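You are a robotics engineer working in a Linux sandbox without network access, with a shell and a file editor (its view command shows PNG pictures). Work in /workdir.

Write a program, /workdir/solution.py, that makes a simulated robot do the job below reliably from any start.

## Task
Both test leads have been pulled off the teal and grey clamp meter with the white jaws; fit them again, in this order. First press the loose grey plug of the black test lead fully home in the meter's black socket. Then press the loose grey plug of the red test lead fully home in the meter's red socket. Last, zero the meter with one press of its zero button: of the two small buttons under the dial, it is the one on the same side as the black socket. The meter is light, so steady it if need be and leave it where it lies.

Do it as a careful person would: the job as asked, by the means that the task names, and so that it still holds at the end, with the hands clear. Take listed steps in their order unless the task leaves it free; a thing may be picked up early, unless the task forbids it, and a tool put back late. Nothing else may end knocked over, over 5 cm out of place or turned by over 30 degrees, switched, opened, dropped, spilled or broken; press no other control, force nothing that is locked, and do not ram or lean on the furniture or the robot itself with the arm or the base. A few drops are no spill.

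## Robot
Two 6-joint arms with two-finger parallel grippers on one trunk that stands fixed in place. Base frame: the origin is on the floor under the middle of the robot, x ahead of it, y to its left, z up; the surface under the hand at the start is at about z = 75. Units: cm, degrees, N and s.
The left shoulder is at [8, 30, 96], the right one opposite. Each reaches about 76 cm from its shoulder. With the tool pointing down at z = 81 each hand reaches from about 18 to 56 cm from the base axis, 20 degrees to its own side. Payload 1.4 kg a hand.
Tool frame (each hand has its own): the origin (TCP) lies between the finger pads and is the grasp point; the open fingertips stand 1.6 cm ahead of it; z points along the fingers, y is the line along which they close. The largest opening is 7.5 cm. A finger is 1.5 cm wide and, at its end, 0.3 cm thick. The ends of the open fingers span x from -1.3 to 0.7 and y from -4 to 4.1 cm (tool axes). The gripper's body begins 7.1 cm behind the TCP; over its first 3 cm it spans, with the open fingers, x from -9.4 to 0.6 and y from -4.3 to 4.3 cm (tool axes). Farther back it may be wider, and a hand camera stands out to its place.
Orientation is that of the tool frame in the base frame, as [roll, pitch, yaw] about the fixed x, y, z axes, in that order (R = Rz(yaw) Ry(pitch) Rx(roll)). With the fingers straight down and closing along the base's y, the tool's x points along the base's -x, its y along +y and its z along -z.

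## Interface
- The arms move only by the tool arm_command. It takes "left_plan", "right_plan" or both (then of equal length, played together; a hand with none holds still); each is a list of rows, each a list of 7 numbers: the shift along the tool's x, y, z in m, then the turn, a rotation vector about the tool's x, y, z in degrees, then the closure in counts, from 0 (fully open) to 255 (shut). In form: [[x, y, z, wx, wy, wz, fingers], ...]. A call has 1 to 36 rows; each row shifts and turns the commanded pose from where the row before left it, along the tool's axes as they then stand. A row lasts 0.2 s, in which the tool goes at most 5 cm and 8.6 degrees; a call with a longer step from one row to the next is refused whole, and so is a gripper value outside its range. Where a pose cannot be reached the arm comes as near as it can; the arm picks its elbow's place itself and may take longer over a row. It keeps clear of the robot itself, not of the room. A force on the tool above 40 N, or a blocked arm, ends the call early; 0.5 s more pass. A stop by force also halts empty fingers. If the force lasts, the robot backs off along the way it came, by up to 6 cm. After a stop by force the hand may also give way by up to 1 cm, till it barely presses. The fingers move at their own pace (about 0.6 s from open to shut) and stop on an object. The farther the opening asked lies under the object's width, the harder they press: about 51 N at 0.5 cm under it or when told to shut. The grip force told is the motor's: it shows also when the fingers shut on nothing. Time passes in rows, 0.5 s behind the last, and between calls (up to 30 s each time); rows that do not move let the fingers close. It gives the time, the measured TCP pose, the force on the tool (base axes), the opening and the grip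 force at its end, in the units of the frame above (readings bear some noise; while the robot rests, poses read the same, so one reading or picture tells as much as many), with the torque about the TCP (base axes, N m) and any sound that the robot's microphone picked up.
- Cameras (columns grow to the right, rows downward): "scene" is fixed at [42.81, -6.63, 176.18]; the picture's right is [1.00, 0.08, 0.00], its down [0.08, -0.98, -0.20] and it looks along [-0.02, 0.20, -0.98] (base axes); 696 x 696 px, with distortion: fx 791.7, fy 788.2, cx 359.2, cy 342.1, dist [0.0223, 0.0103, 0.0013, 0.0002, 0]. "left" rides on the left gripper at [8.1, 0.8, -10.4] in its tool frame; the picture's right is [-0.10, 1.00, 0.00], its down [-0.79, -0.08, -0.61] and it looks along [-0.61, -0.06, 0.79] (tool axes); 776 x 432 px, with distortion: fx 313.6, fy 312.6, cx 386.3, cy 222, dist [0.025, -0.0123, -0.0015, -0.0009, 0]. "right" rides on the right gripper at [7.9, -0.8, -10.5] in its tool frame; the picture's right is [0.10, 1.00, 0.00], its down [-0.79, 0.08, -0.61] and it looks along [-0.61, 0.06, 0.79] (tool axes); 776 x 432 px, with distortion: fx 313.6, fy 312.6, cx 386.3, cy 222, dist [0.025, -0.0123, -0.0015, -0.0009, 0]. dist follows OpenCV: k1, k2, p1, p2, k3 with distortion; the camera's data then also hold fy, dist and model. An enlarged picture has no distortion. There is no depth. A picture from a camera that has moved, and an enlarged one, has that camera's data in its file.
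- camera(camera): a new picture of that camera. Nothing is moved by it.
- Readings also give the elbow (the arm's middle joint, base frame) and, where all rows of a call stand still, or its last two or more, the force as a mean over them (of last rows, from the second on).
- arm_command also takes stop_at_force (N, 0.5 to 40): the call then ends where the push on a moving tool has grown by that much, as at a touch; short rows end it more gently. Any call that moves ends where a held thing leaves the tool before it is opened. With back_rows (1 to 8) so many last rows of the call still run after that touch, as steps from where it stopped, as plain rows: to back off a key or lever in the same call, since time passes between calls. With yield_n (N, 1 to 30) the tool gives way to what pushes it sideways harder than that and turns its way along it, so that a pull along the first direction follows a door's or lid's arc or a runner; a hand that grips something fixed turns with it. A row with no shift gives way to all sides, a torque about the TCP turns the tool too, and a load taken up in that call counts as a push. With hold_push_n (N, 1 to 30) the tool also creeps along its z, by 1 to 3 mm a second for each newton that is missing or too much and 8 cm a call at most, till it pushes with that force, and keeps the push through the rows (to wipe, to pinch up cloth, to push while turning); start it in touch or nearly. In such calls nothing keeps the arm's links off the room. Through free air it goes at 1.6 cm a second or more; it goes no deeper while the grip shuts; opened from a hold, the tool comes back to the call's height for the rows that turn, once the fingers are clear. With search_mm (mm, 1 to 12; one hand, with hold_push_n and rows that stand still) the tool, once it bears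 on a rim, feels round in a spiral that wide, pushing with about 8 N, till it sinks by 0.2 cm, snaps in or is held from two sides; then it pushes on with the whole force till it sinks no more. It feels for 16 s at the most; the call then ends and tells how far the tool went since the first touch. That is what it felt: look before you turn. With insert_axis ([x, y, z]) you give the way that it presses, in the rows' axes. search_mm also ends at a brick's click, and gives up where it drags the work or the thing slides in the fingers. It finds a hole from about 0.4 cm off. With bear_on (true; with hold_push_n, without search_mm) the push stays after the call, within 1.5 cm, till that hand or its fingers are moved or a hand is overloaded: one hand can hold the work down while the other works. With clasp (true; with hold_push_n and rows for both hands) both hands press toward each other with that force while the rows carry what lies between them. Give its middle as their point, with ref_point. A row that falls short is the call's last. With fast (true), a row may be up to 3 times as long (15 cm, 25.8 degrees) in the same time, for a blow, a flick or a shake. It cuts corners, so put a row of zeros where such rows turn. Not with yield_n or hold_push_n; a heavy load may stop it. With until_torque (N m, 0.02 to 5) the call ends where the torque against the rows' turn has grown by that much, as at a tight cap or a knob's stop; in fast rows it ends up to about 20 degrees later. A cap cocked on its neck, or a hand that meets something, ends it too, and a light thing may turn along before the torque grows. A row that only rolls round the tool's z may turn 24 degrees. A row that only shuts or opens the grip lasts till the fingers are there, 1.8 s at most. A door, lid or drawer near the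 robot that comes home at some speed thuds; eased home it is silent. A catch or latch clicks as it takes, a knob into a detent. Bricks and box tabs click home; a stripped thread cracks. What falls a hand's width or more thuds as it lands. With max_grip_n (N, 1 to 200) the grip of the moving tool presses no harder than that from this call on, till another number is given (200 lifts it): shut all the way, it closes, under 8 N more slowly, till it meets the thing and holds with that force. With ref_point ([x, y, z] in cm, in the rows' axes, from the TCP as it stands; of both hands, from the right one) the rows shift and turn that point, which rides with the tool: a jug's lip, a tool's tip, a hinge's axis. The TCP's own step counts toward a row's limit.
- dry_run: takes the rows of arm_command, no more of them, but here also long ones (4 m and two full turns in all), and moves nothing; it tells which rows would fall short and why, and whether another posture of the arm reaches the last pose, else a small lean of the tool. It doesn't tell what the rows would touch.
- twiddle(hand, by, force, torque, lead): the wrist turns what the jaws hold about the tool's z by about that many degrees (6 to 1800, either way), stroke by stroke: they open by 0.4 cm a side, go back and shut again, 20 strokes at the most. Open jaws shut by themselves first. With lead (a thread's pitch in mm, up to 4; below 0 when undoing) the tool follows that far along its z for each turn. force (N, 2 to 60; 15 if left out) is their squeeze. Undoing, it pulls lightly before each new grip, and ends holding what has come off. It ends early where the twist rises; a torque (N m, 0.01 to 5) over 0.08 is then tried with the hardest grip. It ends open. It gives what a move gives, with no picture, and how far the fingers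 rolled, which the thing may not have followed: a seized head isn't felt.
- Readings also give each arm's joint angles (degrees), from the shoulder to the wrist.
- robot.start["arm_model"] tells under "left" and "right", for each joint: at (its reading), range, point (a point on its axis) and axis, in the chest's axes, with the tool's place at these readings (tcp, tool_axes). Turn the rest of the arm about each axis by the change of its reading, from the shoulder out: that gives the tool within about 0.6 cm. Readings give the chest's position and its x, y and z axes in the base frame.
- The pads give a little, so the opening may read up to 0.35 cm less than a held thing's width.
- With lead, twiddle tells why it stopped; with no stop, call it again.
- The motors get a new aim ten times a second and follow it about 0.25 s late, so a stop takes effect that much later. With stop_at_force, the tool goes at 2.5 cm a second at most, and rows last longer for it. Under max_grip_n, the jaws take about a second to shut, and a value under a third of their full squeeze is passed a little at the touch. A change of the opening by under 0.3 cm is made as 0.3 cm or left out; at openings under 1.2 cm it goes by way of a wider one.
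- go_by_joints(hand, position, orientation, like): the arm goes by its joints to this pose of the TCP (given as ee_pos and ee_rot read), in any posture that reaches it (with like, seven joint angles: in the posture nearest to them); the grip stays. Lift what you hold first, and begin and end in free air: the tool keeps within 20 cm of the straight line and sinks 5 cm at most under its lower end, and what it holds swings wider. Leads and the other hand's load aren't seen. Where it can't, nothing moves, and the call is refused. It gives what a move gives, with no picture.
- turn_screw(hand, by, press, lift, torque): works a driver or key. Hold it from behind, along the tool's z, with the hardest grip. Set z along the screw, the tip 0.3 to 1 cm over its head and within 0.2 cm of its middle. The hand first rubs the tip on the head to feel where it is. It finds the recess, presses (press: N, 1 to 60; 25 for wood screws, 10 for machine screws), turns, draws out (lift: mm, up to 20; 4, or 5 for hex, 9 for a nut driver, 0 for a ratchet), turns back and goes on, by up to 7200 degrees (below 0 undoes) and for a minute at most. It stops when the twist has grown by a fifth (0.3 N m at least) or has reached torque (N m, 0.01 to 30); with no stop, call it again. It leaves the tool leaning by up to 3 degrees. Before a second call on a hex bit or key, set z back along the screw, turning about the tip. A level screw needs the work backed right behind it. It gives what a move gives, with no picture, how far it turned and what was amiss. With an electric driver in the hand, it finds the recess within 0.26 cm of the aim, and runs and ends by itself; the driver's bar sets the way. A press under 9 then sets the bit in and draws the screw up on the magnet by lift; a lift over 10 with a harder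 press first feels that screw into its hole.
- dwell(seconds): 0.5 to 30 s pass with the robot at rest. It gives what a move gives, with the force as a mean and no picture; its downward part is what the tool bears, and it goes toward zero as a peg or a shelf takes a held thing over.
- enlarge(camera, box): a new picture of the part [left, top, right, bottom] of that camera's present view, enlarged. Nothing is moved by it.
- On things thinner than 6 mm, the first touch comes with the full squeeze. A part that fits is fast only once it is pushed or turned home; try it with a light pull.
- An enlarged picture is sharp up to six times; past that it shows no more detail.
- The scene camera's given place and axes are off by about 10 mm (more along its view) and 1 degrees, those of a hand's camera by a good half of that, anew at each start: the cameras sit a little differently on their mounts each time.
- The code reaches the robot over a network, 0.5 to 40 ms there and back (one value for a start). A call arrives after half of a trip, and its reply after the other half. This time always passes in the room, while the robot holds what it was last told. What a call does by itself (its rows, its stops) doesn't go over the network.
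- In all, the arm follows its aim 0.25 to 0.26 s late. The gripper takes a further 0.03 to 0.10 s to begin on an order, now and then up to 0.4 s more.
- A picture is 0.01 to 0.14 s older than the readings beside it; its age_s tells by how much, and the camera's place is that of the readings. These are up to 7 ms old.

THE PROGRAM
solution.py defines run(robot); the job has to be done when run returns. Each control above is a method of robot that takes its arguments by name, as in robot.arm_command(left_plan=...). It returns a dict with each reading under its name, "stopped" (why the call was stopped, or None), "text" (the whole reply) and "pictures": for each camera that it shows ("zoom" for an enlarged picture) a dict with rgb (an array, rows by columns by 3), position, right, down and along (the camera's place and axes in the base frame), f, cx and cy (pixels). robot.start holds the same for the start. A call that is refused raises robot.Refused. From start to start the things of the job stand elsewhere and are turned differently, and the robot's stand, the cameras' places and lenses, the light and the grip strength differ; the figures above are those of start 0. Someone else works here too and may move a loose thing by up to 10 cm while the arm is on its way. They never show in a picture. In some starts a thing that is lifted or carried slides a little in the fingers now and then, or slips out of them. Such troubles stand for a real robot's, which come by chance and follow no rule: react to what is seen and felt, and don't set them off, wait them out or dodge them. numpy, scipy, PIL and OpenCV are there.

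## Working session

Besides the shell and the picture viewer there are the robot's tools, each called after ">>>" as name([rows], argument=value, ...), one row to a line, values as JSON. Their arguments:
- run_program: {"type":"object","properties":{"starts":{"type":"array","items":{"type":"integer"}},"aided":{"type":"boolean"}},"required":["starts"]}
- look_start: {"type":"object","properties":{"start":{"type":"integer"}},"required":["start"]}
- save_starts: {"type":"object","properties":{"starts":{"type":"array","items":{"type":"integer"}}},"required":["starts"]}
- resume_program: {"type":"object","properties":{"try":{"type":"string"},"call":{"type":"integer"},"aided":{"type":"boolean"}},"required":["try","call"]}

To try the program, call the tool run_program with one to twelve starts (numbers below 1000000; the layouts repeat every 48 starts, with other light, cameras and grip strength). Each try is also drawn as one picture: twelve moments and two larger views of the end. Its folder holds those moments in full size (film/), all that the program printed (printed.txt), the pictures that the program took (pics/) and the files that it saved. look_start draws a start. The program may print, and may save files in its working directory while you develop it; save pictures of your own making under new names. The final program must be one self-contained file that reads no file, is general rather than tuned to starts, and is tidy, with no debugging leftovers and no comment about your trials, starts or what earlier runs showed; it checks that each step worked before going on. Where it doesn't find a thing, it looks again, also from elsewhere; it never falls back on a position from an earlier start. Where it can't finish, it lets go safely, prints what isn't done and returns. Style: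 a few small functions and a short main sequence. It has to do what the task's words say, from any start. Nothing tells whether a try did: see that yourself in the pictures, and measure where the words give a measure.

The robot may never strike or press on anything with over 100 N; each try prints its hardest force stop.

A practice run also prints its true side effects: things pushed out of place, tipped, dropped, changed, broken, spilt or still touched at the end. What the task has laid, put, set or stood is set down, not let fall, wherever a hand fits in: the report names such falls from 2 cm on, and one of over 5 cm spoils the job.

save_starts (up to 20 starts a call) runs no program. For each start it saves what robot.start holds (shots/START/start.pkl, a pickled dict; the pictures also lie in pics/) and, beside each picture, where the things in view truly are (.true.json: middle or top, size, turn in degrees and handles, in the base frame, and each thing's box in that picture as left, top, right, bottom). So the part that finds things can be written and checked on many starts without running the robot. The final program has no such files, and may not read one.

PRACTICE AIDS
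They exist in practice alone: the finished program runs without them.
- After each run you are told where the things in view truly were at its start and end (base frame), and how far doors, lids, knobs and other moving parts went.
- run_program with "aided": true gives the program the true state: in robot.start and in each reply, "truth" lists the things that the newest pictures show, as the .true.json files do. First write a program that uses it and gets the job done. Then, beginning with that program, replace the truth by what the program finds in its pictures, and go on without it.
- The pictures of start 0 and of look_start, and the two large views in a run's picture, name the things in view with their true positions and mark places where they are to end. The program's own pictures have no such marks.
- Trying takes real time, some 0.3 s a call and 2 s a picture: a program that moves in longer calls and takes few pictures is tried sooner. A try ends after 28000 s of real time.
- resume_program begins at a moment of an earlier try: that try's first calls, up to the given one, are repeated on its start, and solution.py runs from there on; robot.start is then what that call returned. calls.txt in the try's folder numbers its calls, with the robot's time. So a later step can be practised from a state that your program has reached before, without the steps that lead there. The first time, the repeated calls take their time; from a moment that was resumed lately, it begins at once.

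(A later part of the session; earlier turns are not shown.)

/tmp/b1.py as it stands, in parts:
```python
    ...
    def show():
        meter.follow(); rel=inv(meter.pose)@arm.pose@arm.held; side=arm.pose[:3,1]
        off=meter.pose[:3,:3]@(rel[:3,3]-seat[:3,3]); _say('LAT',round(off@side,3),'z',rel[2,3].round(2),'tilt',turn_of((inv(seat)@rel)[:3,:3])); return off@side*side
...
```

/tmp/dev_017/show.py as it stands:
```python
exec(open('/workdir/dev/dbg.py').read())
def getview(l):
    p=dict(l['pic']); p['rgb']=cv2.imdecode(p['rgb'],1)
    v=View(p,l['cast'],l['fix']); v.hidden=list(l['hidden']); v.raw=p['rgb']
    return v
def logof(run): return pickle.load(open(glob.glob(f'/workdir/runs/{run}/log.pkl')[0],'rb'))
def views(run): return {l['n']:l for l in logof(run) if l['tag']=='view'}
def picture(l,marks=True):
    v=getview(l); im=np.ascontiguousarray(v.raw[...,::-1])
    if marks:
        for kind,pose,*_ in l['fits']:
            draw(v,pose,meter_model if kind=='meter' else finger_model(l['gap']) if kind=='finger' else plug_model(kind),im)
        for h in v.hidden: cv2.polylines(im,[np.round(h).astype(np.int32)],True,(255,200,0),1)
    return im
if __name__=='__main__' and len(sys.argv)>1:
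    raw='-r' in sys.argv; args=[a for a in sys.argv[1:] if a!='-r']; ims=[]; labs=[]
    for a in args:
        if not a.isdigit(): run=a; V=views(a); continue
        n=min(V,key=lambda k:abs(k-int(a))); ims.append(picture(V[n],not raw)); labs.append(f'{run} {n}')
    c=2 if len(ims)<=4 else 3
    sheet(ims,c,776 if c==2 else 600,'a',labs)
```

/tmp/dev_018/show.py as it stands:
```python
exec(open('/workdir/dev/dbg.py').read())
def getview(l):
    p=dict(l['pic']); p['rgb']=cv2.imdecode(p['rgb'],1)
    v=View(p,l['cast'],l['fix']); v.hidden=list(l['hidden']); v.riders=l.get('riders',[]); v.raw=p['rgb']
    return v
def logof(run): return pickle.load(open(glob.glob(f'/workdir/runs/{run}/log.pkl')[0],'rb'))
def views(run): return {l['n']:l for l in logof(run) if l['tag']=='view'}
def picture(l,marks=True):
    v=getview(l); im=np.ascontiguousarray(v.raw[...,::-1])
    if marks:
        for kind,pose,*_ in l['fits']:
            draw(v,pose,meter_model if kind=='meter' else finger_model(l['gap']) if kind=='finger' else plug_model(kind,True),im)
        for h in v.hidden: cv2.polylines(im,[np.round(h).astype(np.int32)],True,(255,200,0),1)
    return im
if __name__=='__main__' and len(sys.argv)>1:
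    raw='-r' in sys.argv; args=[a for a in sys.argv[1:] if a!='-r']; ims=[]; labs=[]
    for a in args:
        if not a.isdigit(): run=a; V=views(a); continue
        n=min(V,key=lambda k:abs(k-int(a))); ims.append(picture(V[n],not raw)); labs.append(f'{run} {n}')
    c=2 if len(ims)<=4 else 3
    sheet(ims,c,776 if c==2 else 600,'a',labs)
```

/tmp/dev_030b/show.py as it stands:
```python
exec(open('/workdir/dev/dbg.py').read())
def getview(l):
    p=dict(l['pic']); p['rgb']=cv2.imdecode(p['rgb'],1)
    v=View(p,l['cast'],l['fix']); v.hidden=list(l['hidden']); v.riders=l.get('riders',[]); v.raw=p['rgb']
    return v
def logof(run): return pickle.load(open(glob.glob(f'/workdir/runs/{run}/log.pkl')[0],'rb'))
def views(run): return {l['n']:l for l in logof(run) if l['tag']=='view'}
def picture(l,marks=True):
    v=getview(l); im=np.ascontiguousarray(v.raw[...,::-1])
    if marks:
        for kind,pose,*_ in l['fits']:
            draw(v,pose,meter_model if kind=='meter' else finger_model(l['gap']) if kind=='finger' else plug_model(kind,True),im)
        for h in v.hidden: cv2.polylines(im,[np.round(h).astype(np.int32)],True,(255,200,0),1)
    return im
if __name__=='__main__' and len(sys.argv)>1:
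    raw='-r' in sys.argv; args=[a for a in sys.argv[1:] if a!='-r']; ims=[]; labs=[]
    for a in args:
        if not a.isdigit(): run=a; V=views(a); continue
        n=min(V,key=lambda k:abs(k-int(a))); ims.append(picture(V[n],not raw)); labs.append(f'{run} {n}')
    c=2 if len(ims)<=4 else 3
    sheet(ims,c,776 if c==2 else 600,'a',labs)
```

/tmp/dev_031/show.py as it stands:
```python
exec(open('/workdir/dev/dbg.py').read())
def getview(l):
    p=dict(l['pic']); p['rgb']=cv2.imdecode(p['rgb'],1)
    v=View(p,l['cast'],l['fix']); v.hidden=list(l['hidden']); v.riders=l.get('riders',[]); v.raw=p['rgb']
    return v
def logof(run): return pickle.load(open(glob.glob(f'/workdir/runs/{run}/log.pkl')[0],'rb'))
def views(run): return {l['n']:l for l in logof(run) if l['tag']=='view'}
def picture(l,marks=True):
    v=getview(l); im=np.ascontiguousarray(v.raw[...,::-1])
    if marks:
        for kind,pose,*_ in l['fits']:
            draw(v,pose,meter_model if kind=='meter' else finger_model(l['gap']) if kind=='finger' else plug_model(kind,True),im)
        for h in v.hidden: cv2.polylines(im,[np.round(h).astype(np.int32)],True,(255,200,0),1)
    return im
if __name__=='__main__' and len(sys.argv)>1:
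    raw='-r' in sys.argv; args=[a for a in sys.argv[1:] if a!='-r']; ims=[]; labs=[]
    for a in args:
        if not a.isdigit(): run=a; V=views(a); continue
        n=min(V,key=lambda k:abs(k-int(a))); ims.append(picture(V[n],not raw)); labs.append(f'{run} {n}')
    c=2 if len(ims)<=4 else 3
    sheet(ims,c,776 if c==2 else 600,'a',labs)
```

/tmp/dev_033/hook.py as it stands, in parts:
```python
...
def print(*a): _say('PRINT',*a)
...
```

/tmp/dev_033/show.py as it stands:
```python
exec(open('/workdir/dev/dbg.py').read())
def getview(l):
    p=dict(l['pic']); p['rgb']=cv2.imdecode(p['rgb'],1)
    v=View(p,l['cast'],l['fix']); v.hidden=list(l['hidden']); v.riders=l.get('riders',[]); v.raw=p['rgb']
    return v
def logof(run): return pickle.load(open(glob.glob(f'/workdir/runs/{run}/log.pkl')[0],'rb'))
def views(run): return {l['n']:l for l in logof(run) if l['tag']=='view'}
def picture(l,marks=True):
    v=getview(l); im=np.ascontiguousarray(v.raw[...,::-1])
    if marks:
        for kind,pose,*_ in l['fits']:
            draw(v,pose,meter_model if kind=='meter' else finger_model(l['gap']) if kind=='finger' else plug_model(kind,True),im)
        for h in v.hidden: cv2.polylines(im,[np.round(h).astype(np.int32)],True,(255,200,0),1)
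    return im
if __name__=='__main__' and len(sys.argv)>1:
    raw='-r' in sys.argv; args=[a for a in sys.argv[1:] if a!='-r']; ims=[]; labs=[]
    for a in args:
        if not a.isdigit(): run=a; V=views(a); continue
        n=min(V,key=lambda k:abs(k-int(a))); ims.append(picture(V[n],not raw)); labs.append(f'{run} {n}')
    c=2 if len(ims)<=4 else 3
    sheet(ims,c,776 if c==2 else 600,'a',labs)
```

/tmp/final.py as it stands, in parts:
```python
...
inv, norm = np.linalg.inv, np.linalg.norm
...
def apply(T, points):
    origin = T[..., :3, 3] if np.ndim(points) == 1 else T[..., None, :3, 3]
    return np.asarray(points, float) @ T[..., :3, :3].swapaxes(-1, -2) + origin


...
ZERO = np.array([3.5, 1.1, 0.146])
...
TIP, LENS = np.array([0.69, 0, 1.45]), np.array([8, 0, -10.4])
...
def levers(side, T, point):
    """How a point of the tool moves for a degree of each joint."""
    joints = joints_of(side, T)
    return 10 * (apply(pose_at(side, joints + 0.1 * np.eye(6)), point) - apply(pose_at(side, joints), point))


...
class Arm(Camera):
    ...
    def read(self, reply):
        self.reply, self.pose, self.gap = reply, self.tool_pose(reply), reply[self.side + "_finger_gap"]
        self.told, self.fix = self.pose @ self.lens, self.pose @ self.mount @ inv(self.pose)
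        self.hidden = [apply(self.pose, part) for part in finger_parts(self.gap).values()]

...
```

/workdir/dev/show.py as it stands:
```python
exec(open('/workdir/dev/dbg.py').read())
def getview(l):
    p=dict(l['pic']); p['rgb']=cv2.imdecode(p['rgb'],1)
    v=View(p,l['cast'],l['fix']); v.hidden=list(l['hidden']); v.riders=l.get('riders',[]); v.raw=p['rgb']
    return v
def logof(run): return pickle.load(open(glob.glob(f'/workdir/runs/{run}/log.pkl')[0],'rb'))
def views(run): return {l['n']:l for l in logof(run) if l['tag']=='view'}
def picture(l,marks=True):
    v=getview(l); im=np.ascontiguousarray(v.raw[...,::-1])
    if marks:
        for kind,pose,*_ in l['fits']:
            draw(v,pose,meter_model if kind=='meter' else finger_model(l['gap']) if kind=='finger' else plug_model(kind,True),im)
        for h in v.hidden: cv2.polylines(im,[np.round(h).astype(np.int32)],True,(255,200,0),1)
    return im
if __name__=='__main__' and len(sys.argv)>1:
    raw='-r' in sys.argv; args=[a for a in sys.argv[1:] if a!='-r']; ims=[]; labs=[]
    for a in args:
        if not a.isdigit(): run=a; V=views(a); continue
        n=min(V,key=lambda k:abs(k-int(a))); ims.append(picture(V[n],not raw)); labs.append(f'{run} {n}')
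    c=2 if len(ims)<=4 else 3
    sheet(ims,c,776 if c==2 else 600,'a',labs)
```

```bash
cd /workdir; cat dev/hook.py; cat dev/build.sh dev/s.sh dev/ed.py dev/mkexp.py; ls dev | tr '\n' ' '; ls runs | tail -30 | tr '\n' ' '
```

```text
# ================= development hook
import pickle as _pickle, time as _time, traceback as _tb
np.set_printoptions(precision=2, suppress=True, linewidth=200)
_LOG=[]; _TXT=[]; _S={'t':0,'n':0,'view':None}; _LIMIT=globals().get('_LIMIT',620)
class _Late(Exception): pass
def _say(*a): _TXT.append(f"{_S['n']:3d} {_S['t']:5.1f} "+' '.join(str(x) for x in a))
def print(*a): _say('PRINT',*a)
def _pp(T): return f"{T[:3,3]} z{T[:3,2]} h{bearing(T[:3,0]):.0f}"
def _tl(T): return f"h{heading_of(T):.0f} t{np.degrees(np.arcsin(-T[2,0])):.0f} r{np.degrees(np.arcsin(T[2,1])):.0f}"
class _Robot:
    def __init__(s,r): s.r=r; s.start=r.start; s.Refused=r.Refused
    def __getattr__(s,name):
        def call(**k):
            if _S['t']>_LIMIT: raise _Late()
            rep=getattr(s.r,name)(**k); _S['n']+=1; _S['t']=rep.get('time_s',_S['t']); _S['reply']=rep
            if rep.get('stopped'): _say('STOPPED',rep['stopped'])
            if rep.get('heard'): _say('HEARD',rep['heard'])
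            if name=='arm_command':
                odd=[l for l in rep['text'].split('\n') if l.strip() and 'joints allow' not in l and 'stops so far' not in l and not l.startswith(('left_','right_','time_s','chest','heard','It is shown','pictures'))]
                if odd: _say('  text',' / '.join(odd)[:260])
            return rep
        return call
def _wrap(owner,name,after,before=None):
    f=owner[name] if isinstance(owner,dict) else getattr(owner,name)
    def g(*a,**k):
        if before: before(*a,**k)
        r=f(*a,**k)
        if after: after(r,*a,**k)
        return r
    if isinstance(owner,dict): owner[name]=g
    else: setattr(owner,name,g)
def _look(v,cam,*a):
    p=dict(_S['reply']['pictures']['zoom']); p['rgb']=cv2.imencode('.jpg',p['rgb'],[1,93])[1]
    v.log=dict(tag='view',riders=v.riders,n=_S['n'],cam=cam.name,pic=p,cast=cam.cast,fix=cam.fix,hidden=v.hidden,pose=getattr(cam,'pose',None),gap=getattr(cam,'gap',None),fits=[]); _LOG.append(v.log)
def _kind(model):
    return 'meter' if model is meter_model else next((c for c in PLUGS if any(cell.cell_contents is PLUGS[c] for cell in model.__closure__)),'finger')
def _best(r,view,model,guesses,*a,**k):
    view.log['hidden']=view.hidden; view.log['fits'].append((_kind(model),r[0],float(r[1]),float(r[2]),guesses[0]))
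    _say(' fit',view.log['cam'],_kind(model),_pp(r[0]),f'{r[1]:.2f} {r[2]:.0f} moved',r[0][:3,3]-guesses[0][:3,3],f'{degrees_between(r[0],guesses[0]):.0f}')
def _play(r,arm,poses,**k):
    _say('  move',arm.side[0],len(poses),arm.pose[:3,3],_tl(arm.pose),'lag',arm.aim[:3,3]-arm.pose[:3,3],'F',np.array(arm.reply[arm.side+'_force']),'gap',arm.gap,f'lee{leeway(arm.side,arm.aim):.0f}')
    _LOG.append(dict(tag='move',n=_S['n'],side=arm.side,aim=arm.aim,pose=arm.pose))
_G=globals()
_wrap(Camera,'look',_look); _wrap(_G,'best_fit',_best); _wrap(Arm,'play',_play)
_wrap(Arm,'calibrate',lambda r,arm:_say('MOUNT',arm.side,arm.mount[:3,3]))
_wrap(Arm,'press',lambda r,arm,p,f:_say('PRESS',f))
_wrap(Arm,'tap',None,lambda *a:_say('TAP'))
_wrap(Target,'follow',lambda r,t:t.arm.colour and t.thing is THE_METER and _say('  base',(inv(t.pose)@t.arm.pose@t.arm.held)[:3,3]-SOCKETS[t.arm.colour]))
_wrap(Arm,'nudge',None,lambda arm,shift,*a:_say(' nudge',shift))
_wrap(Arm,'settle',None,lambda arm,goal,way:_say(' settle',apply(goal,TIP)-apply(arm.pose,TIP),f'{degrees_between(goal,arm.pose):.1f}'))
_wrap(Bench,'rehearse',lambda r,*a:_say('REHEARSE',r,_S['reply']['text'][:170]))
_wrap(Bench,'survey',lambda r,b:_say('SURVEY',_pp(b.meter),list(b.seated),b.zeroed))
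_wrap(Bench,'find_plug',lambda r,b,c:_say('PLUG',c,_pp(r[0]),'anchor',r[1].anchor[:2],f'free {r[1].free:.0f} ease {r[1].ease:.0f} lacks {lacking(c,r[1]):.0f} spots {len(b.spots)}'+' CROSSED'*bool(r[1].crossed)))
_wrap(_G,'reach_for',lambda r,*a:_say('GRASP',r[1].side,r[1].sequel,_pp(r[0].pose),f'cost {r[1].cost:.1f} flip {int(r[1].tool[0,0]>0)}',_tl(r[0].pose@r[1].tool),f'right {degrees_between(r[1].tool,r[1].shut):.0f}'))
_wrap(_G,'take',lambda r,t,*a:_say('TAKEN',t.arm.gap))
_wrap(_G,'carry',lambda r,*a:_say('CARRY yaw',round(bearing(r[1][:3,0])),f'sl{angle(r[1][:3,2],Z):.0f}',_tl(r[0].arm.pose)))
def _ins(r,bench,meter,seat): _say('INSERT',r)
_wrap(_G,'insert',_ins)
for _n in ('draw_lead','hand_over','lay_down','zero_meter','put_back'): _wrap(_G,_n,lambda r,*a,_n=_n:_say('DONE',_n),lambda *a,_n=_n:_say('BEGIN',_n))
_run=run
def run(robot):
    if robot.start['time_s']>0:
        for sd,y in (('left',30),('right',-30)): rep=robot.go_by_joints(hand=sd,position=[39.8,y,88.5],orientation=[180,0,180])
        pics={c:robot.camera(camera=c)['pictures'][c] for c in ('scene','left','right')}
        robot=_Robot(robot); robot.start=dict(rep,pictures=pics); robot.r.Refused
        try: _run(robot); _say('END')
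        except _Late: _say('LATE')
        except Exception: _say('CRASH',_tb.format_exc())
        _pickle.dump(_LOG,open('log.pkl','wb')); open('log.txt','w').write('\n'.join(_TXT)+'\n'); return
    try: _run(_Robot(robot)); _say('END')
    except _Late: _say('LATE')
    except Exception: _say('CRASH',_tb.format_exc())
    finally:
        _pickle.dump(_LOG,open('log.pkl','wb')); open('log.txt','w').write('\n'.join(_TXT)+'\n')
cd /workdir; cat dev/p[1-6]_*.py > /tmp/final.py; if [ "$1" = final ]; then cp /tmp/final.py solution.py; else cat /tmp/final.py dev/hook.py $1 > solution.py; fi; python3 -c "exec(open('solution.py').read())" && wc -l solution.py
# summary of a run's log
for d in "$@"; do echo "== $d"; grep -E '^ *[0-9]+ +[0-9.]+ [A-Z]|  text|File|Error' runs/$d/log.txt | grep -v -E 'MOUNT|text stops so far|text stopped in|HEARD snap|REHEARSE True|DONE|BEGIN zero|TAP' | sed -E 's/  */ /g; s/z\[[^]]*\] (h-?[0-9]+ )(\[.*)?/\1/; s/anchor \[[^]]*\] //; s/free inf //; s/lacks -inf //; s/spots [0-9]+//; s/Starting this step again/AGAIN/; s/^ ?([0-9]+) [0-9.]+ /\1 /' | awk '{if($2=="PRESS"||$2=="TAKEN"||$2=="INSERT"||$2=="HEARD"||$2=="CARRY"||$2=="END"||$2=="BEGIN"){printf " | %s",$0}else printf "\n%s",$0}END{print ""}' | cut -c1-${W:-260} | head -${N:-40}; done
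def sub(f,a,b):
    f='/workdir/dev/'+[n for n in __import__('os').listdir('/workdir/dev') if n.startswith(f) and n.endswith('.py')][0]
    s=open(f).read(); assert s.count(a)==1,(f,s.count(a),a); open(f,'w').write(s.replace(a,b))
def cut(f,a,b,new=''):
    f='/workdir/dev/'+[n for n in __import__('os').listdir('/workdir/dev') if n.startswith(f) and n.endswith('.py')][0]
    s=open(f).read(); i=s.index(a); j=s.index(b,i) if b else len(s); open(f,'w').write(s[:i]+new+s[j:]); return s[i:j]
# python3 dev/mkexp.py RUN CALL HELDVIEW body.py : a program that resumes with a plug in the hand over the meter
import sys; ARGS=sys.argv[1:]; sys.argv=sys.argv[:1]
exec(open('dev/show.py').read().split("if __name__")[0])
run,call,hv,body=ARGS[0],int(ARGS[1]),int(ARGS[2]),ARGS[3]
L=logof(run); V=views(run); l=V[hv]; side=l['cam']; kind,plug,*_=l['fits'][0]
mount=inv(l['pose'])@l['fix']@l['pose']; held=inv(l['pose'])@plug
aim=[m for m in L if m['tag']=='move' and m['side']==side and m['n']<=call][-1]['aim']
meter=[v for v in L if v['tag']=='view' and v['cam']==side and v['n']<=call and v['fits'] and v['fits'][-1][0]=='meter'][-1]['fits'][-1][1]
src=''.join(open(f).read() for f in sorted(glob.glob('dev/p[1-6]_*.py')))+open('dev/hook.py').read()
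src+=f'''
def run(robot):
    pics={{c:robot.camera(camera=c)['pictures'][c] for c in ('scene','left','right')}}
    start=dict(robot.start,pictures=pics); robot=_Robot(robot); robot.start=start; _S['n']={call}; globals()['_LIMIT']=9999
    bench=Bench(robot); arm=bench.arms[{side!r}]; arm.mount=np.array({mount.tolist()}); arm.cast=np.array({l['cast'].tolist()}); arm.read(start)
    arm.aim=np.array({aim.tolist()}); arm.held=arm.taken=np.array({held.tolist()}); arm.colour={kind!r}; arm.opening=0; arm.way=-Z
    j,f=joints_of(arm.side,np.array([arm.aim,shifted(arm.aim,-Z)])); rates=f-j+[0.15,0.06,0.15,-0.06,0,0.5]; arm.senses=np.sign(rates-0.3*np.sign(rates[0])*np.eye(6)[4])
    meter=Target.__new__(Target); meter.arm,meter.thing,meter.pose,meter.riders,meter.keeps_twist=arm,THE_METER,np.array({meter.tolist()}),[],False
    seat=frame(SOCKETS[arm.colour]+SEATED*Z,level(inv(meter.pose)@arm.pose@arm.held)[:3,:3])
    try: body(bench,arm,meter,seat)
    except Exception: _say('CRASH',_tb.format_exc())
    _pickle.dump(_LOG,open('log.pkl','wb')); open('log.txt','w').write('\\n'.join(_TXT)+'\\n')
'''+open(body).read()
open('solution.py','w').write(src)
base.py build.sh dbg.py e1.py e10.py e11.py e12.py e2.py e3.py e4.py e5.py e6.py e7.py e8.py e8h.py e9.py e_coll.py ecommon.py ed.py hook.py lim.sh mkexp.py mviews.pkl old_p2_shapes.py old_p3_vision.py p1_geom.py p2_shapes.py p3_vision.py p4_arm.py p5_plan.py p6_job.py s.sh scene0.pkl scene1.pkl sheet.py show.py t1.py t10.py t11.py t12.py t13.py t14.py t15.py t16.py t17.py t18.py t19.py t2.py t20.py t21.py t22.py t23.py t24.py t25.py t26.py t27.py t3.py t30.py t31.py t32.py t33.py t34.py t35.py t36.py t4.py t40.py t41.py t42.py t43.py t44.py t45.py t46.py t47.py t48.py t49.py t5.py t50.py t51.py t52.py t53.py t54.py t55.py t56.py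 t57.py t58.py t59.py t6.py t60.py t61.py t62.py t63.py t64.py t65.py t66.py t67.py t68.py t7.py t8.py t9.py tab.py v1 xp.py 032_start93 033_start101 033_start106 033_start113 033_start124 033_start130 033_start132 033_start137 033_start138 033_start140 033_start141 033_start143 033_start99 034_start137 035_start137 036_start22 036_start4 036_start9 037_start192 037_start194 037_start197 037_start201 037_start207 037_start211 037_start212 037_start217 037_start228 037_start233 037_start236 037_start237 
```

```bash
cd /workdir; cat > dev/t69.py <<'EOF'
import sys,re,glob,numpy as np
exec(open('dev/show.py').read().split("if __name__")[0])
for d in sorted(glob.glob('runs/03[2-7]_start*')):
    run=d.split('/')[1]
    try: txt=open(d+'/log.txt').read().split('\n')
    except: continue
    L=None
    for i,l in enumerate(txt):
        if l.endswith(' TAP'):
            L=L or logof(run); n0=int(l.split()[0])
            seg=txt[i:i+120]; 
            ns=[int(x.split()[0]) for x in seg if ' nudge' in x]
            clicks=[int(x.split()[0]) for x in seg if 'HEARD' in x for _ in range(x.count('click'))]
            if not clicks: print(run,'no click'); continue
            ns=[n for n in ns if n<clicks[0]]
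            nd=(ns[-1]+1) if ns else n0
            mv={m['n']:m for m in L if m['tag']=='move'}
            me=[v for v in L if v['tag']=='view' and v['n']<=n0 and v['fits'] and v['fits'][-1][0]=='meter'][-1]['fits'][-1][1]
            side=mv[clicks[0]]['side']
            first=[m for n,m in mv.items() if n<=n0][-1]
            a=apply(mv[nd]['pose'] if nd in mv else first['pose'],TIP); b=apply(mv[clicks[0]]['pose'],TIP)
            lv=levers(side,mv[clicks[0]]['pose'],TIP)[1]
            print(run,len(clicks),'dips',clicks[0]-nd,'tap0',apply(inv(me),apply(first['pose'],TIP))-ZERO,'start',apply(inv(me),a)-ZERO,'click',apply(inv(me),b)-ZERO,'moved',b-a,'lever',lv/-lv[2],f'{-lv[2]:.2f}')
EOF
python3 dev/t69.py 2>&1 | cut -c1-230
```

```text
032_start93 1 dips 4 tap0 [0.07 0.03 1.32] start [ 0.01 -0.01  0.29] click [0.01 0.02 0.09] moved [-0.03  0.   -0.2 ] lever [-0.3  -0.17 -1.  ] 0.89
033_start101 1 dips 11 tap0 [0.17 0.07 1.2 ] start [-0.1   0.12  0.3 ] click [0.02 0.01 0.06] moved [ 0.16 -0.06 -0.23] lever [-0.24  0.12 -1.  ] 1.12
033_start106 no click
033_start124 1 dips 5 tap0 [-0.04  0.1   0.89] start [ 0.12 -0.13  0.29] click [ 0.16 -0.18  0.01] moved [-0.02  0.02 -0.28] lever [-0.24  0.28 -1.  ] 0.79
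033_start130 1 dips 7 tap0 [ 0.   -0.19  1.19] start [0.07 0.06 0.46] click [0.14 0.08 0.14] moved [ 0.08 -0.01 -0.31] lever [-0.25  0.09 -1.  ] 1.13
033_start132 1 dips 3 tap0 [ 0.07 -0.07  1.07] start [0.05 0.09 0.31] click [0.02 0.02 0.09] moved [ 0.08 -0.02 -0.22] lever [-0.27  0.2  -1.  ] 0.92
033_start138 1 dips 0 tap0 [0.04 0.1  1.04] start [-0.1   0.09  0.12] click [-0.1   0.09  0.12] moved [0. 0. 0.] lever [-0.29 -0.17 -1.  ] 0.92
033_start143 2 dips 7 tap0 [-0.09 -0.12  1.09] start [-0.16 -0.    0.19] click [-0.06  0.09  0.05] moved [ 0.1   0.08 -0.15] lever [-0.27 -0.12 -1.  ] 1.03
033_start99 1 dips 10 tap0 [-0.1  -0.14  0.61] start [-0.18 -0.13  0.37] click [-0.02  0.07  0.02] moved [ 0.2   0.18 -0.34] lever [-0.27 -0.15 -1.  ] 0.94
037_start192 2 dips 7 tap0 [ 0.   -0.02  0.68] start [-0.04 -0.04  0.46] click [-0.15  0.04  0.05] moved [-0.07  0.05 -0.42] lever [-0.23  0.12 -1.  ] 1.01
037_start194 2 dips 0 tap0 [-0.22 -0.02  0.89] start [-0.36 -0.01  0.14] click [-0.36 -0.01  0.14] moved [0. 0. 0.] lever [-0.31  0.18 -1.  ] 0.88
037_start197 1 dips 11 tap0 [0.11 0.21 0.59] start [-0.08  0.03  0.27] click [ 0.11 -0.21  0.06] moved [ 0.28 -0.14 -0.2 ] lever [-0.24  0.12 -1.  ] 1.12
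037_start201 1 dips 4 tap0 [-0.06  0.02  1.3 ] start [-1.01  1.    0.35] click [-0.84  0.92  0.03] moved [ 0.18 -0.02 -0.32] lever [-0.28 -0.08 -1.  ] 1.07
037_start201 1 dips 4 tap0 [-0.02  0.52  1.33] start [-0.15  0.44  0.36] click [0.04 0.38 0.05] moved [ 0.18 -0.02 -0.32] lever [-0.28 -0.08 -1.  ] 1.07
037_start211 1 dips 5 tap0 [-0.18  0.02  0.61] start [-0.12  0.15  0.44] click [ 0.01  0.09 -0.02] moved [ 0.11 -0.06 -0.46] lever [-0.29  0.16 -1.  ] 0.93
037_start212 no click
037_start217 1 dips 8 tap0 [0.04 0.02 0.78] start [-0.02  0.    0.49] click [-0.22 -0.1   0.01] moved [-0.19 -0.07 -0.49] lever [-0.3 -0.2 -1. ] 0.84
037_start228 1 dips 7 tap0 [-0.14  0.15  1.  ] start [-0.2   0.09  0.48] click [-0.14  0.07 -0.03] moved [-0.01  0.01 -0.52] lever [-0.33 -0.2  -1.  ] 0.82
037_start236 1 dips 8 tap0 [ 0.03 -0.09  1.16] start [0.   0.05 0.45] click [-0.07  0.15 -0.02] moved [-0.12 -0.07 -0.47] lever [-0.28 -0.15 -1.  ] 0.93
```

```bash
cd /workdir; sed -n '/BEGIN draw_lead/,$p' runs/037_start207/log.txt | head -50 | cut -c1-300
```

```text
 98 165.7 BEGIN draw_lead
 99 165.7 REHEARSE True every row is in reach
100 170.9   move r 10 [44.86  1.67 78.61] h-12 t45 r29 lag [0.19 0.12 0.55] F [ 1.3  2.4 -0.7] gap 0.96 lee34
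101 175.4   move l 20 [57.04 -2.39 85.68] h-1 t38 r-4 lag [-0.95 -2.29 -0.94] F [6.4 1.7 3.3] gap 7.45 lee8
102 175.4  fit left meter [61.58 -7.71 79.5 ] z[-0.05  0.1   0.99] h-3 0.76 223 moved [-0.29 -0.06  1.19] 5
102 175.4  settle [ 3.84 -5.08 -3.6 ] 5.3
103 180.0   text left hand out of reach, approached as far as the arm can: row 7 (row 7: the arm is stretched; short by 1.0 cm and 1.0 degrees)
103 180.0 PRINT Starting this step again: a pose is out of reach.
104 181.5   move l 5 [59.   -5.62 86.38] h-3 t43 r-3 lag [-0.24  0.36  2.22] F [ 4.6  2.9 -1.1] gap 7.45 lee-2
105 182.8   move l 4 [55.83 -5.31 90.84] h-2 t44 r-8 lag [0.5  2.66 0.99] F [ 8.6 -6.7  0.8] gap 7.45 lee5
106 184.0   text left hand out of reach, approached as far as the arm can: row 3 (row 3: the arm would meet the other arm; short by 2.9 cm and 0.0 degrees)
106 184.0 PRINT While letting go, a pose is out of reach.
107 184.8   text left hand out of reach, approached as far as the arm can: row 1 (row 1: the arm would meet the other arm; short by 1.3 cm and 0.0 degrees)
107 184.8 PRINT While letting go, a pose is out of reach.
108 185.6   text left hand out of reach, approached as far as the arm can: row 1 (row 1: the arm would meet the other arm; short by 1.3 cm and 0.0 degrees)
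108 185.6 PRINT While letting go, a pose is out of reach.
108 185.6 BEGIN lay_down
109 186.8   text right hand out of reach, approached as far as the arm can: row 1 (row 1: the arm would meet the other arm; short by 1.3 cm and 0.0 degrees)
109 186.8 PRINT While letting go, a pose is out of reach.
109 186.8 BEGIN lay_down
110 188.6   move r 4 [44.57  0.96 82.58] h-13 t45 r29 lag [-0.01 -0.25 -0.1 ] F [ 1.8  0.  -5.2] gap 0.96 lee33
111 189.5   text right hand out of reach, approached as far as the arm can: row 2 (row 2: the arm would meet the other arm; short by 0.3 cm and 5.0 degrees)
111 189.5 PRINT While letting go, a pose is out of reach.
111 189.5 BEGIN lay_down
112 190.8   move r 1 [44.28  0.59 82.33] h-11 t45 r26 lag [0.22 0.17 0.46] F [-0.8 -0.7 -4.5] gap 0.96 lee32
113 191.7   text right hand out of reach, approached as far as the arm can: row 2 (row 2: the arm would meet the other arm; short by 0.8 cm and 6.0 degrees)
113 191.7 PRINT While letting go, a pose is out of reach.
114 193.0   move r 3 [44.22  0.49 82.23] h-12 t45 r25 lag [ 0.   -0.01 -0.01] F [-2.4 -1.  -4.3] gap 1.77 lee31
115 193.7   text right hand out of reach, approached as far as the arm can: row 1 (row 1: the arm would meet the other arm; short by 0.9 cm and 0.0 degrees)
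115 193.7 PRINT While letting go, a pose is out of reach.
116 195.2   move r 3 [44.21  0.39 82.21] h-12 t45 r25 lag [0.   0.09 0.03] F [-1.7 -2.  -4.3] gap 7.51 lee31
117 196.1   text right hand out of reach, approached as far as the arm can: row 1 (row 1: the arm would meet the other arm; short by 1.4 cm and 0.0 degrees)
117 196.1 PRINT While letting go, a pose is out of reach.
118 196.9   text right hand out of reach, approached as far as the arm can: row 1 (row 1: the arm would meet the other arm; short by 1.4 cm and 0.0 degrees)
118 196.9 PRINT While letting go, a pose is out of reach.
119 197.6   text right hand out of reach, approached as far as the arm can: row 1 (row 1: the arm would meet the other arm; short by 1.3 cm and 0.0 degrees)
119 197.6 PRINT While letting go, a pose is out of reach.
120 198.4   text left hand out of reach, approached as far as the arm can: row 1 (row 1: the arm would meet the other arm; short by 0.8 cm and 0.0 degrees)
120 198.4 PRINT Starting this step again: a pose is out of reach.
121 199.2   text left hand out of reach, approached as far as the arm can: row 1 (row 1: the arm would meet the other arm; short by 1.5 cm and 0.0 degrees)
121 199.2 PRINT While letting go, a pose is out of reach.
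122 200.1   text left hand out of reach, approached as far as the arm can: row 1 (row 1: the arm would meet the other arm; short by 1.5 cm and 0.0 degrees)
122 200.1 PRINT While letting go, a pose is out of reach.
123 200.9   text left hand out of reach, approached as far as the arm can: row 1 (row 1: the arm would meet the other arm; short by 1.5 cm and 0.0 degrees)
123 200.9 PRINT While letting go, a pose is out of reach.
124 201.7   text right hand out of reach, approached as far as the arm can: row 1 (row 1: the arm would meet the other arm; short by 1.3 cm and 0.0 degrees)
124 201.7 PRINT While letting go, a pose is out of reach.
125 202.5   text right hand out of reach, approached as far as the arm can: row 1 (row 1: the arm would meet the other arm; short by 1.4 cm and 0.0 degrees)
125 202.5 PRINT While letting go, a pose is out of reach.
126 203.3   text right hand out of reach, approached as far as the arm can: row 1 (row 1: the arm would meet the other arm; short by 1.4 cm and 0.0 degrees)
```

```bash
cd /workdir; ls -lt dev/e*.py | head -5; cat dev/e12.py; echo ------; cat dev/e11.py | head -40; for r in 037_start192 037_start194 033_start143; do sed -n '/BEGIN zero_meter/,$p' runs/$r/log.txt | grep -v ' fit ' | cut -c1-200 | head -42; done
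```

```text
-rw-r--r-- 1 agent agent 2761 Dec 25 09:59 dev/e12.py
-rw-r--r-- 1 agent agent 1622 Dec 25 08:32 dev/e8h.py
-rw-r--r-- 1 agent agent 3153 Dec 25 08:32 dev/e11.py
-rw-r--r-- 1 agent agent 3181 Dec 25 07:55 dev/e10.py
-rw-r--r-- 1 agent agent 1239 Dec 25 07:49 dev/e9.py
SH=np.eye(6)[1]
def _js(arm): return joints_of(arm.side,arm.aim)
def _wind(arm,F): return -F*levers(arm.side,arm.pose,TIP)[:,2]/np.radians(100)/STIFFNESS
def _fast(arm,q,more=()):
    T=pose_at(arm.side,q); arm.play(steps(arm.aim,T,14.5,25)+list(more),fast=True)
def sE(arm,spot):
    for _ in range(30):
        if _clicks(arm): break
        arm.nudge(_step(arm,spot,0.06))
def sN(arm,spot):
    for _ in range(30):
        if _clicks(arm): break
        arm.play([pose_at(arm.side,_js(arm)+0.1*SH)])
def sX(arm,spot): _fast(arm,_js(arm)+_wind(arm,11))
def sY(arm,spot): _fast(arm,_js(arm)+_wind(arm,18))
def sZ(arm,spot): _fast(arm,joints_of(arm.side,_goal(arm,_step(arm,spot,0.7)))+_wind(arm,11))
def sU(arm,spot): _fast(arm,_js(arm)+_wind(arm,14)*[1,1,1,0.4,0.4,0.4])
def run(robot):
    bench=Bench(robot); bench.survey(); out=[]
    bench.seated={'black':SEATS['black'][25],'red':SEATS['red'][35]}; bench.seated_parts=lambda:[]
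    rng=np.random.default_rng(int(bench.meter[0,3]*100)); tried=[]
    bench.doubt=lambda what,poses:sum(3*ramp(degrees_between(poses,T),60,0) for T in tried)
    for k in range(2):
        line=''
        try:
            arm=bench.use(min(SHOULDER,key=lambda side:choose_press(bench,side)[0])); arm.opening=0
            cost,press=choose_press(bench,arm.side); tried.append(press); need(cost<HOPELESS,'reach')
            arm.travel(hover(arm.side,bench.meters[arm.side]@press)); meter=bench.sight_meter(arm)
            line=f"{arm.side[0]} h{heading_of(press):.0f} t{np.degrees(np.arcsin(-press[2,0])):.0f}:"
            close_in(meter,lambda:press,-Z,[(3.5,0.5)]); follow=meter.follow
            for j,s in enumerate([s for _ in range(4) for s in rng.permutation([sE,sN,sX,sY,sZ,sU])]):
              try:
                once=[j%2==0]
                meter.follow=lambda:once.pop() and follow() if once else None
                spot=close_in(meter,lambda:press,-Z,[(1.0,0.25)])
                arm.link.sounds=''
                if s is not sZ: _near(arm,spot,0.5)
                early=_clicks(arm)
                if not early: s(arm,spot)
                c=_clicks(arm); d=inv(meter.pose)[:3,:3]@(_tip(arm)-spot); F=arm.reply[arm.side+'_force'][2]
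                arm.flinch()
                line+=f" {'n' if early else s.__name__[1]}{c}"+(f"+{_clicks(arm)-c}" if _clicks(arm)>c else '')
                out.append(dict(k=k,side=arm.side,press=press,s='near' if early else s.__name__,f='f4',c=c,total=_clicks(arm),d=d,F=F))
              except Trouble as t:
                line+=f' [{s.__name__} {str(t)[:20]}]'; arm.flinch()
            arm.release()
        except Trouble as t:
            line+=f'trouble {t}'; arm.release()
        out.append(line)
    import pickle; pickle.dump(out,open('out.pkl','wb'))
------
SH=np.eye(6)[1]
def _rate(arm): return -levers(arm.side,arm.pose,TIP)[1,2]
def _js(arm): return joints_of(arm.side,arm.aim)
def _ramp(arm,q,n,hold=1): arm.play(list(pose_at(arm.side,np.vstack([np.linspace(_js(arm),q,n+1)[1:]]+[q]*hold))))
def sE(arm,spot):
    for _ in range(30):
        if _clicks(arm): break
        arm.nudge(_step(arm,spot,0.08))

def _wind(arm,F): return -F*levers(arm.side,arm.pose,TIP)[:,2]/np.radians(100)/STIFFNESS
def sP(arm,spot):
    for _ in range(30):
        if _clicks(arm): break
        _ramp(arm,_js(arm)+_wind(arm,0.22),1,0)
def sQ(arm,spot): _ramp(arm,_js(arm)+_wind(arm,4.5),30)
def sW(arm,spot): _ramp(arm,_js(arm)+np.eye(6)[3]*8,24)
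def sV(arm,spot): _ramp(arm,_js(arm)+np.eye(6)[2]*2.5,20)
def sL(arm,spot): _ramp(arm,_js(arm)+_wind(arm,5.5),1)
def f2(arm,q): _ramp(arm,_js(arm)-4.2*SH,1,0)
def f4(arm,q):
    T=pose_at(arm.side,joints_of(arm.side,arm.pose)-7*SH); arm.read(arm.link.call('arm_command',**arm.plan([T]),fast=True)); arm.aim=T
def f6(arm,q):
    T=shifted(arm.aim,3*Z-4*arm.aim[:3,2]); arm.read(arm.link.call('arm_command',**arm.plan([T]),fast=True)); arm.aim=T
def run(robot):
    bench=Bench(robot); bench.survey(); out=[]
    bench.seated={'black':SEATS['black'][25],'red':SEATS['red'][35]}; bench.seated_parts=lambda:[]
    rng=np.random.default_rng(int(bench.meter[0,3]*100)); tried=[]
    bench.doubt=lambda what,poses:sum(8*ramp(degrees_between(poses,T),60,0) for T in tried)
    for k in range(2):
        line=''
        try:
            arm=bench.use(min(SHOULDER,key=lambda side:choose_press(bench,side)[0])); arm.opening=0
            cost,press=choose_press(bench,arm.side); tried.append(press); need(cost<HOPELESS,'reach')
            arm.travel(hover(arm.side,bench.meters[arm.side]@press)); meter=bench.sight_meter(arm)
            line=f"{arm.side[0]} h{heading_of(press):.0f} t{np.degrees(np.arcsin(-press[2,0])):.0f}:"
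            close_in(meter,lambda:press,-Z,[(3.5,0.5)]); follow=meter.follow
            for j,s in enumerate([s for _ in range(4) for s in rng.permutation([sE,sP,sQ,sW,sV,sL])]):
              try:
                meter.follow=follow if j%3==0 else lambda:None
                ahead=(0 if s is sE else 0.17)*unit(press[:3,2]*[1,1,0]); spot=close_in(meter,lambda:shifted(press,ahead),-Z,[(1.0,0.2)])
279 415.2 BEGIN zero_meter
280 421.4   move l 19 [56.57  2.   88.87] h-91 t36 r15 lag [-0.12 -0.47 -0.42] F [-10.6   4.6  -1.9] gap 0.0 lee11
282 426.2   move l 6 [56.38  1.45 87.28] h-116 t19 r28 lag [ 0.17 -0.27  0.95] F [ 3.4  0.3 -0.9] gap 0.0 lee19
283 426.2  settle [ 0.67 -2.08 -1.42] 1.5
284 431.3   move l 9 [57.11 -0.91 87.47] h-118 t17 r32 lag [ 0.09  0.01 -0.66] F [ 0.7 -0.7  2.1] gap 0.0 lee17
285 431.3  settle [-0.08  0.49 -1.91] 2.4
286 433.7   move l 8 [57.11 -0.39 85.63] h-116 t19 r30 lag [ 0.04 -0.02 -0.7 ] F [ 1.6 -1.2  1.5] gap 0.0 lee17
287 433.7  nudge [ 0.1  -0.11 -2.55]
288 435.9   move l 7 [57.29 -0.49 83.24] h-116 t19 r30 lag [-0.08 -0.   -0.88] F [ 0.  -0.5  1.2] gap 0.0 lee19
289 435.9  nudge [-0.27  0.16 -0.18]
290 437.1   move l 2 [57.19 -0.46 83.05] h-116 t21 r29 lag [-0.16  0.13 -0.9 ] F [-0.1 -1.3  1.1] gap 0.0 lee19
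291 437.1  nudge [-0.17  0.21 -0.03]
292 438.3   move l 2 [57.09 -0.16 82.76] h-115 t23 r29 lag [-0.13  0.05 -0.68] F [ 3.4 -2.6  1. ] gap 0.0 lee19
294 438.3 TAP
294 438.3  nudge [ 0.02 -0.01 -0.29]
295 442.5   move l 2 [57.06 -0.2  82.55] h-115 t23 r29 lag [-0.08  0.08 -0.77] F [-0.4 -0.4  2.4] gap 0.0 lee19
296 443.2   move l 1 [56.96 -0.21 82.3 ] h-115 t23 r29 lag [-0.    0.1  -0.62] F [-7.4  4.1  1. ] gap 0.0 lee19
297 443.9   move l 1 [57.   -0.17 82.32] h-115 t23 r29 lag [-0.06  0.08 -0.74] F [-1.2 -0.3  1.9] gap 0.0 lee19
298 444.7   move l 1 [57.   -0.16 82.22] h-115 t23 r29 lag [-0.08  0.08 -0.74] F [-1.7  0.6  2.3] gap 0.0 lee19
299 445.4   move l 1 [57.01 -0.16 82.2 ] h-115 t23 r29 lag [-0.12  0.09 -0.82] F [0.2 0.4 2.1] gap 0.0 lee19
300 446.2   move l 1 [56.98 -0.16 82.19] h-115 t23 r29 lag [-0.11  0.1  -0.91] F [-2.5  0.9  1.8] gap 0.0 lee19
301 446.9   move l 1 [56.99 -0.15 82.19] h-115 t23 r29 lag [-0.14  0.1  -1.01] F [-2.3  0.1  1.7] gap 0.0 lee19
302 447.6 HEARD click
302 447.6   move l 1 [57.   -0.15 82.13] h-115 t23 r29 lag [-0.18  0.11 -1.05] F [-6.7  1.7  1.8] gap 0.0 lee19
303 448.5 HEARD click
303 448.5   move l 1 [57.78 -0.51 88.46] h-115 t22 r35 lag [ 0.34 -0.22  0.74] F [ 9.9 -3.3 -1. ] gap 0.0 lee20
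303 448.5 DONE zero_meter
304 450.2   move l 6 [57.43 -0.04 92.83] h-115 t22 r35 lag [ 0.28 -0.21  1.33] F [-1.5 -0.5 -3.1] gap 0.0 lee16
305 451.2   move l 2 [57.4  -0.01 94.52] h-115 t22 r35 lag [ 0.17 -0.08  1.22] F [-3.8  0.3 -3.6] gap 0.0 lee14
306 452.7   move l 3 [57.39 -0.   94.69] h-115 t22 r35 lag [ 0.18 -0.09  1.05] F [ 4.4 -1.8 -0.8] gap 7.51 lee14
307 457.7   move l 22 [25.23 45.25 93.67] h34 t15 r-0 lag [-0.23 -0.25  0.33] F [3.5 0.4 1. ] gap 7.51 lee15
308 457.7 SURVEY [55.47 -0.19 78.1 ] z[0.01 0.02 1.  ] h-4 ['black', 'red'] True
308 457.7 END
159 269.3 BEGIN zero_meter
160 275.3   move l 16 [48.98  2.03 86.21] h57 t9 r-10 lag [ 0.07 -0.08 -0.76] F [-7.6  5.8 -0.1] gap 0.0 lee15
161 275.3  settle [ 1.27 -0.35 -3.2 ] 3.2
162 280.4   move l 9 [50.56  1.62 83.42] h60 t8 r-10 lag [-0.24  0.04 -1.18] F [ 0.  -0.5  2.3] gap 0.0 lee13
163 280.4  nudge [-0.26  0.16 -2.86]
164 282.6   move l 7 [50.21  1.87 80.42] h60 t8 r-10 lag [-0.24  0.   -1.06] F [-2.5  0.1  1.1] gap 0.0 lee16
165 282.6 TAP
165 282.6  nudge [ 0.18 -0.11 -0.31]
166 283.8 HEARD click, click
166 283.8   move l 2 [50.08  1.93 79.68] h60 t8 r-9 lag [ 0.07 -0.17 -0.64] F [-5.8  2.9  0.1] gap 0.0 lee16
167 284.8   move l 1 [51.3   1.31 85.76] h60 t8 r-16 lag [ 0.17 -0.2   0.16] F [-5.9  3.1 -1.4] gap 0.0 lee16
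167 284.8 DONE zero_meter
168 286.3   move l 5 [51.69  1.22 90.6 ] h60 t8 r-16 lag [ 0.07 -0.01  0.31] F [-3.4  2.3 -2. ] gap 0.0 lee9
169 287.0   move l 1 [51.31  1.4  91.06] h60 t8 r-15 lag [ 0.12 -0.17  1.  ] F [ 4.8 -2.4 -0.4] gap 0.0 lee9
170 289.0   move l 3 [51.29  1.41 90.98] h60 t8 r-15 lag [ 0.14 -0.18  1.08] F [-1.5  1.5 -1.3] gap 7.51 lee9
171 293.0   move l 17 [25.03 45.12 94.22] h35 t15 r0 lag [-0.03 -0.12 -0.22] F [2.4 1.  1.5] gap 7.51 lee15
172 293.0 SURVEY [47.29  0.85 78.1 ] z[0.01 0.03 1.  ] h-37 ['black', 'red'] True
172 293.0 END
148 207.0 BEGIN zero_meter
149 213.2   move r 19 [59.93 -7.59 86.87] h86 t26 r-22 lag [-0.04  0.39 -0.54] F [-11.5  -4.2  -1. ] gap 0.0 lee16
150 213.2  settle [ 1.34  2.58 -3.06] 0.8
151 217.9   move r 10 [61.3  -4.85 83.99] h87 t26 r-22 lag [-0.08  0.26 -0.71] F [-0.5  0.   0.3] gap 0.0 lee10
152 217.9  nudge [-0.09 -0.44 -2.65]
153 220.1   move r 7 [61.18 -5.04 81.53] h87 t25 r-22 lag [-0.13  0.01 -0.92] F [0.5 1.  1.9] gap 0.0 lee13
154 220.1  nudge [ 0.01 -0.28 -0.21]
155 221.2   move r 2 [61.11 -5.36 80.85] h87 t25 r-22 lag [-0.05  0.07 -0.46] F [3.1 0.8 0.2] gap 0.0 lee13
156 221.2  settle [0.13 0.08 1.31] 2.1
157 224.0   move r 10 [61.23 -5.54 82.17] h86 t26 r-21 lag [-0.02  0.29 -0.46] F [-5.3 -2.7 -0.1] gap 0.0 lee12
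158 224.0  nudge [ 0.03  0.2  -0.83]
159 225.2   move r 3 [61.14 -5.42 81.42] h86 t26 r-21 lag [ 0.11  0.38 -0.55] F [-5.  -3.4  1.1] gap 0.0 lee12
160 225.2 TAP
160 225.2  nudge [ 0.09  0.1  -0.31]
161 226.3   move r 2 [61.4  -5.25 81.14] h86 t26 r-21 lag [-0.06  0.31 -0.58] F [-6.  -1.8  0.9] gap 0.0 lee12
161 226.3  nudge [-0.19 -0.09 -0.3 ]
162 227.2   move r 2 [61.41 -5.22 81.09] h86 t26 r-22 lag [-0.25  0.19 -0.83] F [ 1.5 -0.6  0.8] gap 0.0 lee12
162 227.2  nudge [-0.2  -0.13 -0.29]
163 228.2   move r 2 [61.07 -5.37 80.51] h86 t26 r-21 lag [-0.1   0.22 -0.54] F [-4.6 -1.5  0.4] gap 0.0 lee12
164 228.9   move r 1 [61.06 -5.36 80.47] h86 t26 r-21 lag [-0.11  0.2  -0.6 ] F [-3.3 -2.6  0.6] gap 0.0 lee12
165 229.6   move r 1 [61.08 -5.36 80.47] h86 t26 r-21 lag [-0.16  0.19 -0.7 ] F [-2.  -0.4  0.8] gap 0.0 lee12
166 230.4   move r 1 [61.08 -5.35 80.46] h86 t26 r-21 lag [-0.19  0.17 -0.8 ] F [-3.5 -1.5  0.4] gap 0.0 lee12
167 231.1   move r 1 [61.14 -5.3  80.51] h86 t26 r-21 lag [-0.27  0.1  -0.95] F [1.8 0.9 0.9] gap 0.0 lee12
168 231.8   move r 1 [61.13 -5.3  80.48] h86 t26 r-21 lag [-0.29  0.09 -1.02] F [-0.9 -1.8  0.9] gap 0.0 lee12
169 232.6   move r 1 [61.12 -5.3  80.46] h86 t26 r-21 lag [-0.3   0.08 -1.1 ] F [-7.5 -3.2  1.8] gap 0.0 lee12
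170 233.3 HEARD click, click
170 233.3   move r 1 [61.17 -5.28 80.36] h86 t26 r-21 lag [-0.38  0.05 -1.1 ] F [-2.7 -1.6  2.2] gap 0.0 lee12
171 234.1   move r 1 [62.43 -4.82 86.61] h85 t28 r-26 lag [0.09 0.12 0.99] F [ 8.8  3.7 -1.4] gap 0.0 lee12
171 234.1 DONE zero_meter
172 235.9   move r 6 [62.67 -4.69 92.05] h85 t28 r-27 lag [-0.18  0.36  0.54] F [ 1.3  0.  -0.9] gap 0.0 lee6
173 237.4   move r 3 [62.62 -4.66 91.98] h85 t28 r-26 lag [-0.13  0.33  0.61] F [-4.1 -0.7 -2.2] gap 7.5 lee6
174 241.8   move r 19 [ 25.21 -45.05  94.12] h-34 t15 r0 lag [-0.21  0.05 -0.12] F [ 5.1 -2.   1.8] gap 7.5 lee15
175 241.8 SURVEY [59.45 -6.41 78.1 ] z[-0.    0.11  0.99] h2 ['black', 'red'] True
175 241.8 END
```

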